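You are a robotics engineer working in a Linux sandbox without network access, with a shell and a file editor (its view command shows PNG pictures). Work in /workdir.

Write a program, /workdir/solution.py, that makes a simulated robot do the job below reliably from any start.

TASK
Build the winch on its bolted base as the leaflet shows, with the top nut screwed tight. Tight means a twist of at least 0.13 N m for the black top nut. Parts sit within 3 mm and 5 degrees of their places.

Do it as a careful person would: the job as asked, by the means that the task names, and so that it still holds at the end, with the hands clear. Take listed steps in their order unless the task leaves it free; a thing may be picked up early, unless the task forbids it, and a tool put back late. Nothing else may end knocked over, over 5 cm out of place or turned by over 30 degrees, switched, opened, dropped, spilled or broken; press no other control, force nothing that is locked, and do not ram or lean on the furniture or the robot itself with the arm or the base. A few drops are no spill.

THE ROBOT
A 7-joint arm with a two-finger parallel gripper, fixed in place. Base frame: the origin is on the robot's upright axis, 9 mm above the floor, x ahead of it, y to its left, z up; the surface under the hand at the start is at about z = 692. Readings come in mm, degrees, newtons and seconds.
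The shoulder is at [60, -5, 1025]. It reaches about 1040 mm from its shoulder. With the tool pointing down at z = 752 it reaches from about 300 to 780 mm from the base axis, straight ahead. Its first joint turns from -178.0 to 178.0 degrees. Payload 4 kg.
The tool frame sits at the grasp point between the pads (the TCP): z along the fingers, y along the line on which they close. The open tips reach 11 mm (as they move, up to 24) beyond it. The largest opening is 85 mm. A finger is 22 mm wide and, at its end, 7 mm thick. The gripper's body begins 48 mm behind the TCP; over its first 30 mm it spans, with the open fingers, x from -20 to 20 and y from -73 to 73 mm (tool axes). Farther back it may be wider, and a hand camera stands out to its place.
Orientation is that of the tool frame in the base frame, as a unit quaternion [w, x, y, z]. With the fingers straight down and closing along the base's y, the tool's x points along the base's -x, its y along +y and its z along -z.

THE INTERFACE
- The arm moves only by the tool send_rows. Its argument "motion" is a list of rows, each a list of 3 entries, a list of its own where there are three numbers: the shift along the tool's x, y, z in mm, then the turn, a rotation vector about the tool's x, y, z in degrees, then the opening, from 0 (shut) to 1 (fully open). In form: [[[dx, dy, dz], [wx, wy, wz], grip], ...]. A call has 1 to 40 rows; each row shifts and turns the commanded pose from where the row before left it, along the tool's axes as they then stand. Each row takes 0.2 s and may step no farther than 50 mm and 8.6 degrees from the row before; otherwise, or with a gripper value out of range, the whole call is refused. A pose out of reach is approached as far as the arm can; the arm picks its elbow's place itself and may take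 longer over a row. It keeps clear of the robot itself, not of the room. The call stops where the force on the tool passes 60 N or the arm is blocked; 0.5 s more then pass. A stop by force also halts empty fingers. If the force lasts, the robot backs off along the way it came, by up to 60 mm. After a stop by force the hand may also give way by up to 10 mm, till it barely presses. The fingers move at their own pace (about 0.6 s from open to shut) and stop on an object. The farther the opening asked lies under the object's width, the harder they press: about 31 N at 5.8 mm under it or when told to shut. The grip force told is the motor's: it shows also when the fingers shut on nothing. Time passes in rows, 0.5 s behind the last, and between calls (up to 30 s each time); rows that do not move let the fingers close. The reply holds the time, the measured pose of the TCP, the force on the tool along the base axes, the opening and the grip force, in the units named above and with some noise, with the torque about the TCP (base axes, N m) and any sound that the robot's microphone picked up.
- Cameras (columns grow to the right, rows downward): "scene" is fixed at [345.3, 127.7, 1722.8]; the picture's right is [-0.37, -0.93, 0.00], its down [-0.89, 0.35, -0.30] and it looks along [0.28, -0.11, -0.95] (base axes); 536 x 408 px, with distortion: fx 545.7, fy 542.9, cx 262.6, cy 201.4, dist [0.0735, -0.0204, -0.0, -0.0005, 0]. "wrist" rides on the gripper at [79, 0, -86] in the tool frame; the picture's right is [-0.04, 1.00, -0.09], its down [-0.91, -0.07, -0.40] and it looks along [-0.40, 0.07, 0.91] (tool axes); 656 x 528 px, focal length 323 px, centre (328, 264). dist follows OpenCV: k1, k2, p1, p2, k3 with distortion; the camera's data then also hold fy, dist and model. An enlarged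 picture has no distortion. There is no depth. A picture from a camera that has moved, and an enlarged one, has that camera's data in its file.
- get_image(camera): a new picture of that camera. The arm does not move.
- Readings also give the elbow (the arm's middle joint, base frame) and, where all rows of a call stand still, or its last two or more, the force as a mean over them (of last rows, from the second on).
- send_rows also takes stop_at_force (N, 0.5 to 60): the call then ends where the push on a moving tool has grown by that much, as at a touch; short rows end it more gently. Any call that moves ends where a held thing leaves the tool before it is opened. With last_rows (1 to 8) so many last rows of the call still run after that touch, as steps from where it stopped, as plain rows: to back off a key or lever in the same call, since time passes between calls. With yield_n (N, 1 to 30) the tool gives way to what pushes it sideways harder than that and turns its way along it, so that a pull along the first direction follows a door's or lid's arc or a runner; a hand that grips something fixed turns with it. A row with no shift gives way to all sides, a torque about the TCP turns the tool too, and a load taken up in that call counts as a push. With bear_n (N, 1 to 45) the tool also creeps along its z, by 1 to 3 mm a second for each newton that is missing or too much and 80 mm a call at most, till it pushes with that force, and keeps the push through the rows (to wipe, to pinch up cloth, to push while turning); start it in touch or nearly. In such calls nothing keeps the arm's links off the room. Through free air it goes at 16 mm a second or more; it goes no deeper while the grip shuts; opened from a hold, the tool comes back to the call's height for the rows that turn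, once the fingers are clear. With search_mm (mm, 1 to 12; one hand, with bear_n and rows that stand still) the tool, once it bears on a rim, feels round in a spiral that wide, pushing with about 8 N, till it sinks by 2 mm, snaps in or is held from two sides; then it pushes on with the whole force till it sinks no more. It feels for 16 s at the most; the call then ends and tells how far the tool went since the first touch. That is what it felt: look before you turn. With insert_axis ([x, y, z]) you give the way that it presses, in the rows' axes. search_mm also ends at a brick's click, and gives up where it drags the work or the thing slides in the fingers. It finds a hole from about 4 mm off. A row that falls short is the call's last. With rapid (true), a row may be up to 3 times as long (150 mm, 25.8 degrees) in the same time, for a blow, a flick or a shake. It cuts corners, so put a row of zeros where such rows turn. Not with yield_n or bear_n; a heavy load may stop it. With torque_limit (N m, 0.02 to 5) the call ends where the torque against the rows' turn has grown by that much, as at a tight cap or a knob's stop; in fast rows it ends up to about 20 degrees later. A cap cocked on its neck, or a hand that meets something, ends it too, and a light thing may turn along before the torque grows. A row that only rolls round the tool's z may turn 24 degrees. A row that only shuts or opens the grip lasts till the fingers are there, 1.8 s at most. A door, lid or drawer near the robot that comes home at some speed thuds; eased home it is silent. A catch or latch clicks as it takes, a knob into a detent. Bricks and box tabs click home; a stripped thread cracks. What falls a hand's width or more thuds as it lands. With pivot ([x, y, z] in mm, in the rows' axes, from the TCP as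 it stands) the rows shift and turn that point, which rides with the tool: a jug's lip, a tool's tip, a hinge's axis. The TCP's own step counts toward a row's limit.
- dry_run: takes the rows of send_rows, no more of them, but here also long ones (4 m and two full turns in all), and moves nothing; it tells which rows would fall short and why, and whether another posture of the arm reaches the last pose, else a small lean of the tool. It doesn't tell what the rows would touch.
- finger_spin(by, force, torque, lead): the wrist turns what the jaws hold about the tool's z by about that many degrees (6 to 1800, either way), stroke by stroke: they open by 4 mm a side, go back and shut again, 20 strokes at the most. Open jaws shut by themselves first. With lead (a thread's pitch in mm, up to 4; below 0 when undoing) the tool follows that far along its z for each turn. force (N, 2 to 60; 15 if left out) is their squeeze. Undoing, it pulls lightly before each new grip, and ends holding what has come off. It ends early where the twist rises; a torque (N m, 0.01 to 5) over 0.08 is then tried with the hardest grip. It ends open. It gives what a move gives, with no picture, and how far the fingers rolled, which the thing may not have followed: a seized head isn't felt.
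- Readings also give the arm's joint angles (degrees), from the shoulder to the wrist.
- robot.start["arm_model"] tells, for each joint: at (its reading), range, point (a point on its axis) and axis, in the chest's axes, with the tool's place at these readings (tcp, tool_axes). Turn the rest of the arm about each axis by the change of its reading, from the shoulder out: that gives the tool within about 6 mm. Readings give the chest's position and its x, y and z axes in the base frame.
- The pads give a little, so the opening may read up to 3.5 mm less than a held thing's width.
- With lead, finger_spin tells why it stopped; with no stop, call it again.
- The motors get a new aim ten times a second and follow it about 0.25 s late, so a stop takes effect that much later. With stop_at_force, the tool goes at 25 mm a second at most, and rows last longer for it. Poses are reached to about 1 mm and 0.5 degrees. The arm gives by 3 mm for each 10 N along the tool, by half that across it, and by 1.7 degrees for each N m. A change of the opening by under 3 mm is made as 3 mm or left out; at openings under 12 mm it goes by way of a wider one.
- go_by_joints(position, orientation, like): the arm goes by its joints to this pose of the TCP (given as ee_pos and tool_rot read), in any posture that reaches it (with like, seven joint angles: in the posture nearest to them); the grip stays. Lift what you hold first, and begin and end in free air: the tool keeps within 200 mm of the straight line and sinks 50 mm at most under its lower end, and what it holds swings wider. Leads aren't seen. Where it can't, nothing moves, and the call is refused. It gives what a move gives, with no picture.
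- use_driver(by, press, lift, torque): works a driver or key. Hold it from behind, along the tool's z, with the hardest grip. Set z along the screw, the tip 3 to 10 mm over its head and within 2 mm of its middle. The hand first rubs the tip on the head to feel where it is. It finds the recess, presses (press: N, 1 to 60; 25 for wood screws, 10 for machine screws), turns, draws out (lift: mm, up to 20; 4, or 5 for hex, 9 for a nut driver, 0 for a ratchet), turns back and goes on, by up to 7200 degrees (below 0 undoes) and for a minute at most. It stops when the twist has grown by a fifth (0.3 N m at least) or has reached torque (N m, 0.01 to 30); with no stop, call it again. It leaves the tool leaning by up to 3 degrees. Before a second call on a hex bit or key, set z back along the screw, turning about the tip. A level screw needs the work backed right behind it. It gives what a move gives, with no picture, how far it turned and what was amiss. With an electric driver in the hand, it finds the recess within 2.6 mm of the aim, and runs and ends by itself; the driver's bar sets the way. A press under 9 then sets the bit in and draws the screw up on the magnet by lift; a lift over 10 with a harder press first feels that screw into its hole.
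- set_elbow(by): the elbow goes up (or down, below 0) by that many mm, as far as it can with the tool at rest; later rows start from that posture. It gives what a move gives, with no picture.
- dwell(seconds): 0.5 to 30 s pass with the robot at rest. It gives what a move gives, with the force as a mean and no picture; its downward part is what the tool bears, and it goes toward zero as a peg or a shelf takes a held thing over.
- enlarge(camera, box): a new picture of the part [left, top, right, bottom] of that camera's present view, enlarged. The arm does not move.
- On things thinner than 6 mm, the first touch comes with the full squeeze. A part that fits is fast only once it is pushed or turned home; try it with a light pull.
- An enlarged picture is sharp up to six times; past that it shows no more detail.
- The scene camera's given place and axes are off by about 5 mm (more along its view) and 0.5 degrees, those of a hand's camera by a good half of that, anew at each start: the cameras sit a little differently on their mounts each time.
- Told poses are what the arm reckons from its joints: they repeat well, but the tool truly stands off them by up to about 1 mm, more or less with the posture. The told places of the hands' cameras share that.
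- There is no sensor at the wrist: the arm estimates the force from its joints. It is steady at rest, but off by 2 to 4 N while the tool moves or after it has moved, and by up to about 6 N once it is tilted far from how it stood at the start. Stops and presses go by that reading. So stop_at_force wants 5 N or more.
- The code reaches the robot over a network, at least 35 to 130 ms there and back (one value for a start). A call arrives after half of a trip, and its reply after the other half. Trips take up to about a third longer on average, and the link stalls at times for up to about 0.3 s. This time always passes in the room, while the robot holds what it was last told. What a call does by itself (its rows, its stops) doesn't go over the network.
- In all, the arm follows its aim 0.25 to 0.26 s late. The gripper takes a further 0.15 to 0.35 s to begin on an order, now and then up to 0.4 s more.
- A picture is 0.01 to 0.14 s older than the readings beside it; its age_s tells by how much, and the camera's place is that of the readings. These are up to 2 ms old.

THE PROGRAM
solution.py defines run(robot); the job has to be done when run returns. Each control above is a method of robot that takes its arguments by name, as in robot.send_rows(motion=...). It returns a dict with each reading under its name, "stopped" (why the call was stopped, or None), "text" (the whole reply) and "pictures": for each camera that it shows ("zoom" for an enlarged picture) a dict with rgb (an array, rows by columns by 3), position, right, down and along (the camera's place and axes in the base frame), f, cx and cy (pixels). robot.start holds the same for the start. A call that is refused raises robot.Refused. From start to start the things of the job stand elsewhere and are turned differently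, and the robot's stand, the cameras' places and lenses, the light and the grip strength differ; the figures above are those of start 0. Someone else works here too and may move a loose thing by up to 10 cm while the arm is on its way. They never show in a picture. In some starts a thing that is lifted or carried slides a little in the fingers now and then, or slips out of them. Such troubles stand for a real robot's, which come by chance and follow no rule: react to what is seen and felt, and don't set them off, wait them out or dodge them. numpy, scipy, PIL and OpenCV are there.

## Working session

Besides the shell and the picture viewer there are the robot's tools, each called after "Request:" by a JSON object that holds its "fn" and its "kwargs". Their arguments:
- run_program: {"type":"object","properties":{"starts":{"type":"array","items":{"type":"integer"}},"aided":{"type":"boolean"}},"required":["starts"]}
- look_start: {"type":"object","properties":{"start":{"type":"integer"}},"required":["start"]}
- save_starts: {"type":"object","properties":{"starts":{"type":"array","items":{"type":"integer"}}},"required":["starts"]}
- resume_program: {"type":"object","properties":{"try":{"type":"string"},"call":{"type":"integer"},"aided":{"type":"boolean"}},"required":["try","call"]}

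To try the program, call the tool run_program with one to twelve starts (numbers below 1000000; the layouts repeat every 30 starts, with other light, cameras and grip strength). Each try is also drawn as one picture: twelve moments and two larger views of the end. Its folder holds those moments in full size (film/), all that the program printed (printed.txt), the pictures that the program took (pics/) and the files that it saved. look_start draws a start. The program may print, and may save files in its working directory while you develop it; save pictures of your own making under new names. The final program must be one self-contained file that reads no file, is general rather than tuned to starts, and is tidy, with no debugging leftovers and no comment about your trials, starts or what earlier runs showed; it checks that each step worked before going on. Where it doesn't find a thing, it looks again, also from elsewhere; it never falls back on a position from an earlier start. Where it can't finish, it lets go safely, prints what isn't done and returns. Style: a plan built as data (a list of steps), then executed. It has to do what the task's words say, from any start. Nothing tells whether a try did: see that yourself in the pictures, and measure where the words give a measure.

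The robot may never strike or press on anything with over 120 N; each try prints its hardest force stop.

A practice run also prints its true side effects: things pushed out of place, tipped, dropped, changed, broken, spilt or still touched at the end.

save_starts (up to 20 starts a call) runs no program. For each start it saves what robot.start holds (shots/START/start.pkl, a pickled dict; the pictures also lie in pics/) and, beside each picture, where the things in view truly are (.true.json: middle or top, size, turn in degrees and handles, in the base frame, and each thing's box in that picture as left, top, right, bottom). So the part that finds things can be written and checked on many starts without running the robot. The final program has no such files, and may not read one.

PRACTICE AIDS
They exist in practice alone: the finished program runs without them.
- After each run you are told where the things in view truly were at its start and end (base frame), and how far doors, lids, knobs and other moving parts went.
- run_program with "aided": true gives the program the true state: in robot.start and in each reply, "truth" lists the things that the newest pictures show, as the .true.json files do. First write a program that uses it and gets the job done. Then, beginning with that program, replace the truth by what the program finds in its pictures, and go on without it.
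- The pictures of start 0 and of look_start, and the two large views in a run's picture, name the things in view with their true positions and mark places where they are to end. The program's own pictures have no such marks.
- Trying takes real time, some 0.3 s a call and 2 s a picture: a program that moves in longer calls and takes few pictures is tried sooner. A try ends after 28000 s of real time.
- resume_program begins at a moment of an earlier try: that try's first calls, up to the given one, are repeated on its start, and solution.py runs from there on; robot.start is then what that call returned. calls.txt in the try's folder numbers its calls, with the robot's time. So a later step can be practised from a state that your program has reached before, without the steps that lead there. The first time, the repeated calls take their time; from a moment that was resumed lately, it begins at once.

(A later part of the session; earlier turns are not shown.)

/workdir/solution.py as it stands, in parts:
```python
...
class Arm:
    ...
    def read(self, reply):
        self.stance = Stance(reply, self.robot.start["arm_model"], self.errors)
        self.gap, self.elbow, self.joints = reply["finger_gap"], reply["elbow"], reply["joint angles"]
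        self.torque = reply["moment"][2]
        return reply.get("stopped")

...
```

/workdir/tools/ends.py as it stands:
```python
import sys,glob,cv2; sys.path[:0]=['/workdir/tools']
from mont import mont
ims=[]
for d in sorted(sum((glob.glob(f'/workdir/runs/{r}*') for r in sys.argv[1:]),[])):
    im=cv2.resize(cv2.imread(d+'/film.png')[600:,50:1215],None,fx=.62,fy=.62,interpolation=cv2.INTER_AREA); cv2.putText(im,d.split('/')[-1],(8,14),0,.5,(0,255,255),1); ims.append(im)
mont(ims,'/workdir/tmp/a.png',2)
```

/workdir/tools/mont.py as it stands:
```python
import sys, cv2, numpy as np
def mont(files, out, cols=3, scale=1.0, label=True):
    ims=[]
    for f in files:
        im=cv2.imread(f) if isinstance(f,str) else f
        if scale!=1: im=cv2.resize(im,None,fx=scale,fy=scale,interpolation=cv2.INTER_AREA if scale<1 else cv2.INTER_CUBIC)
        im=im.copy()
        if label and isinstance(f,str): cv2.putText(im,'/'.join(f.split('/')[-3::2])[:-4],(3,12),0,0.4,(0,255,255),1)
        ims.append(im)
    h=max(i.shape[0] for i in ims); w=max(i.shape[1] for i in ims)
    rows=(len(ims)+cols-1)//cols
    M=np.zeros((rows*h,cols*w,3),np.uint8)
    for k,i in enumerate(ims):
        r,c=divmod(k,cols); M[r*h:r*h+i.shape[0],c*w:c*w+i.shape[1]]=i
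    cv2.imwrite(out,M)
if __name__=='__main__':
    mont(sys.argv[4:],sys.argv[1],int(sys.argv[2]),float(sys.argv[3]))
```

View /workdir/tmp/a.png

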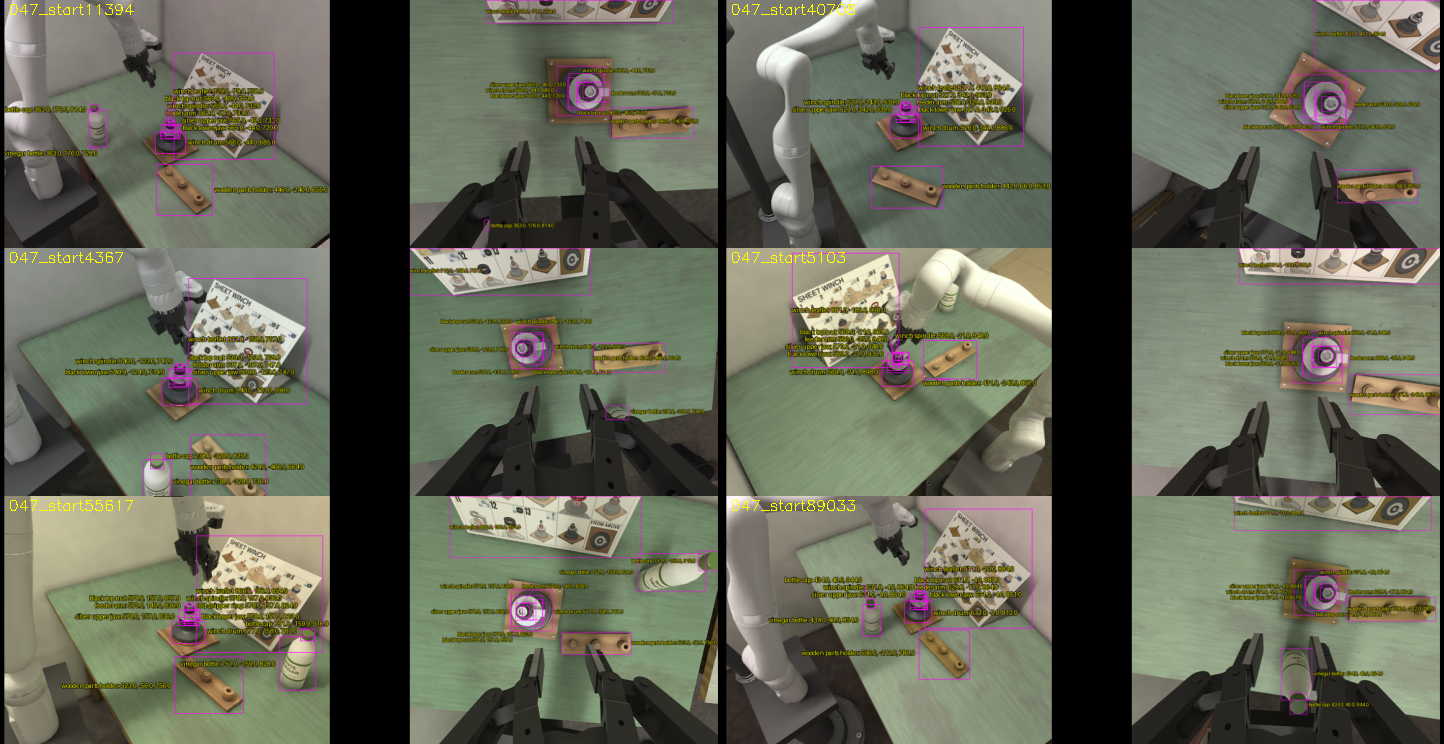

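Request:
{"fn": "run_program", "kwargs": {"starts": [13782,46920,87355,42592,73000,82628]}}

```text
start 13782: the program ran to its end; ended at 940 s after 464 calls; force stops 0; side effects: none; picture: runs/048_start13782/film.png
truly, at the start (base frame, mm): brass gear middle [697.0, 67.0, 716.0], turned 149.0 degrees; brass gear middle [580.0, 139.0, 716.0], turned -135.0 degrees; white thrust washer middle [533.0, -247.0, 733.0], turned -94.0 degrees; roller bearing middle [757.0, 98.0, 718.0], turned 42.0 degrees; roller bearing middle [470.0, 4.0, 718.0], turned -112.0 degrees; blue spacer middle [744.0, -112.0, 715.0], turned 56.0 degrees; winch drum middle [813.0, 228.0, 741.0], turned -100.0 degrees; black lower jaw middle [745.0, -218.0, 718.0], turned -30.0 degrees; red stripper ring middle [425.0, 157.0, 715.0], turned -169.0 degrees; silver upper jaw middle [726.0, -360.0, 716.0], turned 30.0 degrees; feeder arm middle [579.0, 27.0, 721.0], turned 79.0 degrees; winch spindle middle [413.0, -181.0, 752.0], turned 95.0 degrees; black top nut middle [494.0, -85.0, 717.0], turned -105.0 degrees; bottle cap middle [372.0, -58.0, 907.0], turned 162.0 degrees; vinegar bottle middle [372.0, -58.0, 812.0], turned 162.0 degrees; wooden parts holder middle [507.0, -324.0, 732.0], turned -109.0 degrees
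truly, at the end (base frame, mm): winch drum middle [645.0, -60.0, 764.0], turned -115.0 degrees; black lower jaw middle [645.0, -61.0, 802.0], turned -14.0 degrees; silver upper jaw middle [645.0, -61.0, 816.0], turned 60.0 degrees; feeder arm middle [642.0, -74.0, 816.0], turned -102.0 degrees; winch spindle middle [644.0, -61.0, 815.0], turned 125.0 degrees; black top nut middle [644.0, -61.0, 838.0], turned -29.0 degrees; bottle cap middle [372.0, -58.0, 907.0], turned 162.0 degrees; vinegar bottle middle [372.0, -58.0, 812.0], turned 162.0 degrees; winch leaflet middle [969.0, -74.0, 848.0], turned -99.0 degrees
The winch is built and its top nut is tight.

start 46920: the program ran to its end; ended at 1031 s after 570 calls; force stops 0; side effects: none; picture: runs/048_start46920/film.png
truly, at the start (base frame, mm): brass gear middle [678.0, -92.0, 697.0], turned -173.0 degrees; brass gear middle [524.0, 159.0, 697.0], turned -1.0 degrees; white thrust washer middle [554.0, -142.0, 712.0], turned -91.0 degrees; roller bearing middle [726.0, -67.0, 699.0], turned 82.0 degrees; roller bearing middle [561.0, 388.0, 699.0], turned 167.0 degrees; blue spacer middle [765.0, 294.0, 696.0], turned -45.0 degrees; winch drum middle [689.0, 142.0, 720.0], turned 3.0 degrees; black lower jaw middle [536.0, 312.0, 699.0], turned 111.0 degrees; red stripper ring middle [384.0, -223.0, 696.0], turned 85.0 degrees; silver upper jaw middle [643.0, -289.0, 697.0], turned 12.0 degrees; feeder arm middle [506.0, -19.0, 705.0], turned -142.0 degrees; winch spindle middle [360.0, -159.0, 730.0], turned -106.0 degrees; black top nut middle [466.0, 241.0, 698.0], turned -80.0 degrees; wooden parts holder middle [534.0, -218.0, 711.0], turned -105.0 degrees
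truly, at the end (base frame, mm): winch drum middle [587.0, -23.0, 741.0], turned -11.0 degrees; black lower jaw middle [587.0, -22.0, 776.0], turned 80.0 degrees; silver upper jaw middle [586.0, -23.0, 788.0], turned 50.0 degrees; feeder arm middle [584.0, -34.0, 788.0], turned -101.0 degrees; winch spindle middle [587.0, -22.0, 788.0], turned -76.0 degrees; black top nut middle [586.0, -22.0, 808.0], turned 72.0 degrees; wooden parts holder middle [534.0, -218.0, 711.0], turned -105.0 degrees; winch leaflet middle [881.0, -90.0, 823.0], turned -99.0 degrees
put a gear on the left pin: the hand didn't arrive: stopped in row 24: the held thing left the tool; the commanded pose is now the measured one
put on the upper jaw: the hand didn't arrive: stopped in row 7: the held thing left the tool; the commanded pose is now the measured one
The winch is built and its top nut is tight.

start 87355: the program ran to its end; ended at 958 s after 536 calls; force stops 0; side effects: none; picture: runs/048_start87355/film.png
truly, at the start (base frame, mm): brass gear middle [526.0, 253.0, 663.0], turned 78.0 degrees; brass gear middle [758.0, 203.0, 663.0], turned -104.0 degrees; white thrust washer middle [505.0, -197.0, 679.0], turned 78.0 degrees; roller bearing middle [613.0, 307.0, 665.0], turned 55.0 degrees; roller bearing middle [493.0, -1.0, 665.0], turned -176.0 degrees; blue spacer middle [768.0, -18.0, 662.0], turned 81.0 degrees; winch drum middle [586.0, 113.0, 687.0], turned -59.0 degrees; black lower jaw middle [624.0, -202.0, 664.0], turned -107.0 degrees; red stripper ring middle [612.0, -289.0, 662.0], turned 57.0 degrees; silver upper jaw middle [690.0, 75.0, 663.0], turned 60.0 degrees; feeder arm middle [585.0, -336.0, 662.0], turned -37.0 degrees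; winch spindle middle [726.0, -256.0, 698.0], turned 31.0 degrees; black top nut middle [763.0, 97.0, 664.0], turned 126.0 degrees; bottle cap middle [405.0, 148.0, 835.0], turned 64.0 degrees; vinegar bottle middle [405.0, 148.0, 749.0], turned 64.0 degrees
truly, at the end (base frame, mm): winch drum middle [615.0, -50.0, 708.0], turned -74.0 degrees; black lower jaw middle [615.0, -51.0, 745.0], turned -123.0 degrees; silver upper jaw middle [615.0, -51.0, 758.0], turned 60.0 degrees; feeder arm middle [613.0, -62.0, 758.0], turned -97.0 degrees; winch spindle middle [615.0, -50.0, 758.0], turned 45.0 degrees; black top nut middle [614.0, -51.0, 779.0], turned -113.0 degrees; bottle cap middle [405.0, 148.0, 835.0], turned 64.0 degrees; wooden parts holder middle [476.0, -264.0, 678.0], turned -113.0 degrees; vinegar bottle middle [405.0, 148.0, 749.0], turned 64.0 degrees; winch leaflet middle [887.0, -84.0, 789.0], turned -97.0 degrees
put on the lower jaw: the black lower jaw has moved
The winch is built and its top nut is tight.

start 42592: the program ran to its end; ended at 1102 s after 591 calls; force stops 0; side effects: none; picture: runs/048_start42592/film.png
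truly, at the start (base frame, mm): brass gear middle [307.0, -10.0, 741.0], turned -34.0 degrees; brass gear middle [468.0, 389.0, 741.0], turned -103.0 degrees; white thrust washer middle [471.0, -49.0, 757.0], turned 80.0 degrees; roller bearing middle [468.0, 258.0, 743.0], turned -167.0 degrees; roller bearing middle [480.0, 465.0, 743.0], turned -119.0 degrees; blue spacer middle [347.0, 179.0, 741.0], turned 92.0 degrees; winch drum middle [641.0, 380.0, 765.0], turned -169.0 degrees; black lower jaw middle [714.0, -173.0, 743.0], turned 151.0 degrees; red stripper ring middle [627.0, -93.0, 740.0], turned -52.0 degrees; silver upper jaw middle [593.0, -187.0, 741.0], turned 21.0 degrees; feeder arm middle [579.0, 18.0, 746.0], turned -157.0 degrees; winch spindle middle [567.0, -260.0, 775.0], turned 110.0 degrees; black top nut middle [278.0, 191.0, 742.0], turned 166.0 degrees; bottle cap middle [323.0, 312.0, 916.0], turned 91.0 degrees; vinegar bottle middle [323.0, 312.0, 829.0], turned 91.0 degrees
truly, at the end (base frame, mm): winch drum middle [543.0, 115.0, 786.0], turned 176.0 degrees; black lower jaw middle [543.0, 114.0, 821.0], turned -179.0 degrees; red stripper ring middle [543.0, 114.0, 823.0], turned -22.0 degrees; silver upper jaw middle [543.0, 114.0, 834.0], turned 21.0 degrees; feeder arm middle [544.0, 101.0, 834.0], turned -86.0 degrees; winch spindle middle [544.0, 114.0, 834.0], turned 154.0 degrees; black top nut middle [543.0, 114.0, 855.0], turned 116.0 degrees; wooden parts holder middle [450.0, -127.0, 756.0], turned -105.0 degrees; bottle cap middle [323.0, 312.0, 916.0], turned 91.0 degrees; vinegar bottle middle [323.0, 312.0, 829.0], turned 91.0 degrees; winch leaflet middle [835.0, 145.0, 862.0], turned -89.0 degrees
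put a gear on the right pin: the brass gear isn't in the fingers
The winch is built and its top nut is tight.

start 73000: the program ran to its end; ended at 1062 s after 552 calls; force stops 0; side effects: none; picture: runs/048_start73000/film.png
truly, at the start (base frame, mm): brass gear middle [568.0, 196.0, 739.0], turned 163.0 degrees; brass gear middle [683.0, -66.0, 739.0], turned 93.0 degrees; white thrust washer middle [499.0, -207.0, 753.0], turned -84.0 degrees; roller bearing middle [515.0, 210.0, 741.0], turned 165.0 degrees; roller bearing middle [506.0, 108.0, 741.0], turned -170.0 degrees; blue spacer middle [728.0, 165.0, 738.0], turned 51.0 degrees; winch drum middle [647.0, 76.0, 760.0], turned -110.0 degrees; black lower jaw middle [291.0, -218.0, 740.0], turned 106.0 degrees; red stripper ring middle [694.0, -139.0, 737.0], turned -92.0 degrees; silver upper jaw middle [668.0, -240.0, 739.0], turned -103.0 degrees; feeder arm middle [556.0, -431.0, 738.0], turned 105.0 degrees; winch spindle middle [579.0, -257.0, 770.0], turned -169.0 degrees; black top nut middle [340.0, 96.0, 739.0], turned 15.0 degrees; bottle cap middle [405.0, -7.0, 917.0], turned -21.0 degrees; wooden parts holder middle [474.0, -287.0, 752.0], turned -108.0 degrees; vinegar bottle middle [405.0, -7.0, 828.0], turned -21.0 degrees
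truly, at the end (base frame, mm): winch drum middle [575.0, -79.0, 780.0], turned -125.0 degrees; black lower jaw middle [575.0, -79.0, 814.0], turned 137.0 degrees; silver upper jaw middle [575.0, -79.0, 826.0], turned -104.0 degrees; feeder arm middle [573.0, -92.0, 826.0], turned -98.0 degrees; winch spindle middle [575.0, -79.0, 825.0], turned -153.0 degrees; black top nut middle [575.0, -79.0, 845.0], turned -29.0 degrees; bottle cap middle [405.0, -7.0, 917.0], turned -21.0 degrees; vinegar bottle middle [405.0, -7.0, 828.0], turned -21.0 degrees; wooden parts holder middle [474.0, -287.0, 752.0], turned -108.0 degrees; winch leaflet middle [870.0, -133.0, 867.0], turned -95.0 degrees
put on the lower jaw: the black lower jaw has moved
The winch is built and its top nut is tight.

start 82628: the program ran to its end; ended at 884 s after 464 calls; force stops 0; side effects: none; picture: runs/048_start82628/film.png
truly, at the start (base frame, mm): brass gear middle [574.0, 358.0, 778.0], turned 27.0 degrees; brass gear middle [574.0, 249.0, 778.0], turned -97.0 degrees; white thrust washer middle [482.0, -34.0, 794.0], turned -64.0 degrees; roller bearing middle [672.0, 282.0, 780.0], turned -39.0 degrees; roller bearing middle [494.0, 73.0, 780.0], turned 4.0 degrees; blue spacer middle [779.0, 110.0, 777.0], turned 5.0 degrees; winch drum middle [682.0, 406.0, 802.0], turned 7.0 degrees; black lower jaw middle [467.0, 228.0, 779.0], turned 3.0 degrees; red stripper ring middle [786.0, 216.0, 776.0], turned -137.0 degrees; silver upper jaw middle [720.0, -109.0, 778.0], turned 39.0 degrees; feeder arm middle [631.0, -15.0, 776.0], turned 127.0 degrees; winch spindle middle [553.0, -171.0, 825.0], turned 49.0 degrees; black top nut middle [396.0, 453.0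, 778.0], turned 49.0 degrees; bottle cap middle [369.0, 132.0, 973.0], turned -164.0 degrees; vinegar bottle middle [369.0, 132.0, 875.0], turned -164.0 degrees
truly, at the end (base frame, mm): winch drum middle [644.0, 141.0, 824.0], turned -8.0 degrees; black lower jaw middle [643.0, 141.0, 861.0], turned -12.0 degrees; silver upper jaw middle [643.0, 142.0, 875.0], turned 70.0 degrees; feeder arm middle [646.0, 127.0, 875.0], turned -80.0 degrees; winch spindle middle [643.0, 142.0, 874.0], turned 79.0 degrees; black top nut middle [643.0, 141.0, 896.0], turned 139.0 degrees; bottle cap middle [369.0, 132.0, 973.0], turned -164.0 degrees; vinegar bottle middle [369.0, 132.0, 875.0], turned -164.0 degrees; wooden parts holder middle [516.0, -117.0, 793.0], turned -68.0 degrees; winch leaflet middle [977.0, 200.0, 906.0], turned -80.0 degrees
The winch is built and its top nut is tight.
```

```bash
cd /workdir; md5sum solution.py runs/047_start4367/solution.py runs/048_start82628/solution.py; grep -n -i "dbg\|pickle\|truth\|[^_]open(\|start [0-9]\|todo" solution.py; python3 - <<'E'
import ast,collections,re
s=open('/workdir/solution.py').read(); t=ast.parse(s); words=collections.Counter(re.findall(r'\w+',s))
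names=[n.name for n in ast.walk(t) if isinstance(n,(ast.FunctionDef,ast.ClassDef))]+[x.id for n in t.body if isinstance(n,ast.Assign) for x in ast.walk(n.targets[0]) if isinstance(x,ast.Name)]
print('unused',[n for n in names if words[n]<2 and not n.startswith('__') and n!='run'])
E
python3 tools/ends.py 048
```

```text
cbb3c4d90d19248991b30c26b7f976c5  solution.py
cbb3c4d90d19248991b30c26b7f976c5  runs/047_start4367/solution.py
cbb3c4d90d19248991b30c26b7f976c5  runs/048_start82628/solution.py
unused []
```

View /workdir/tmp/a.png

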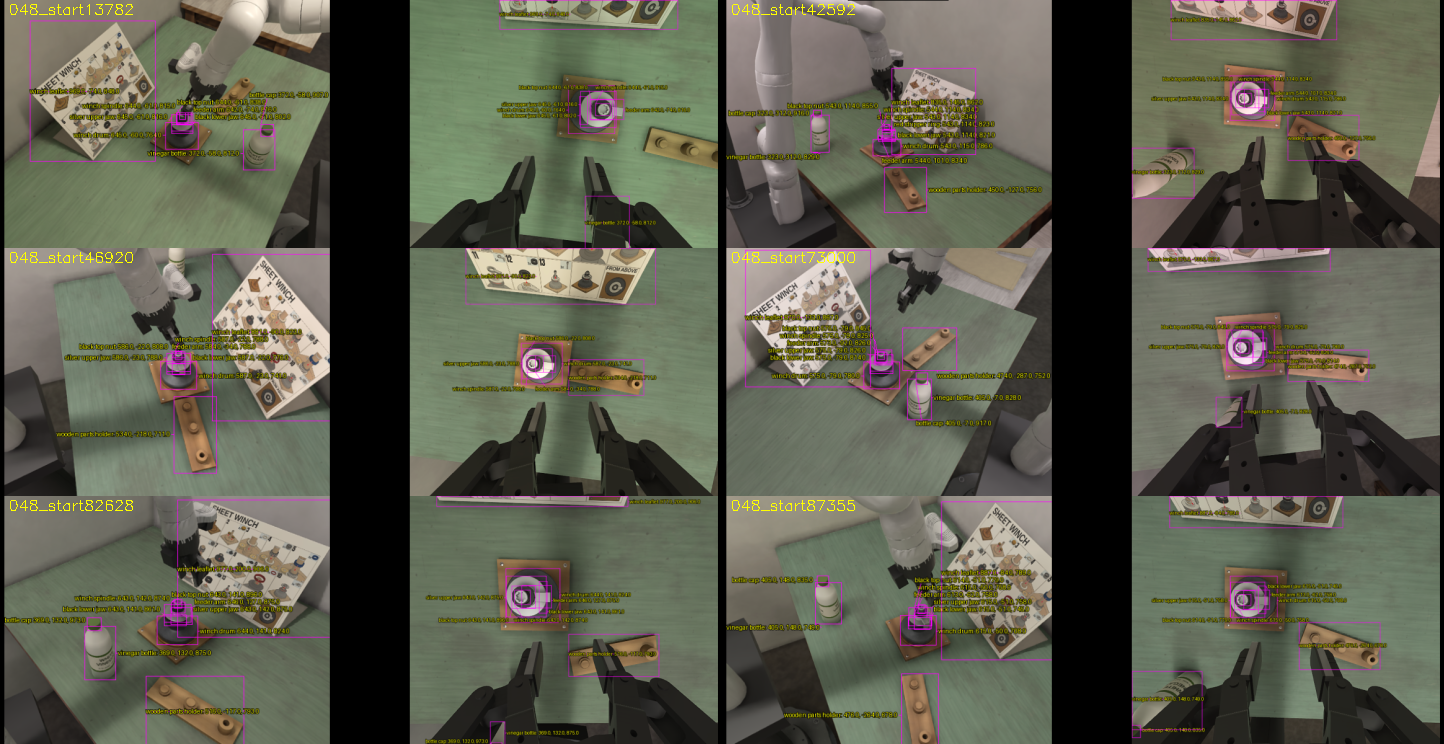

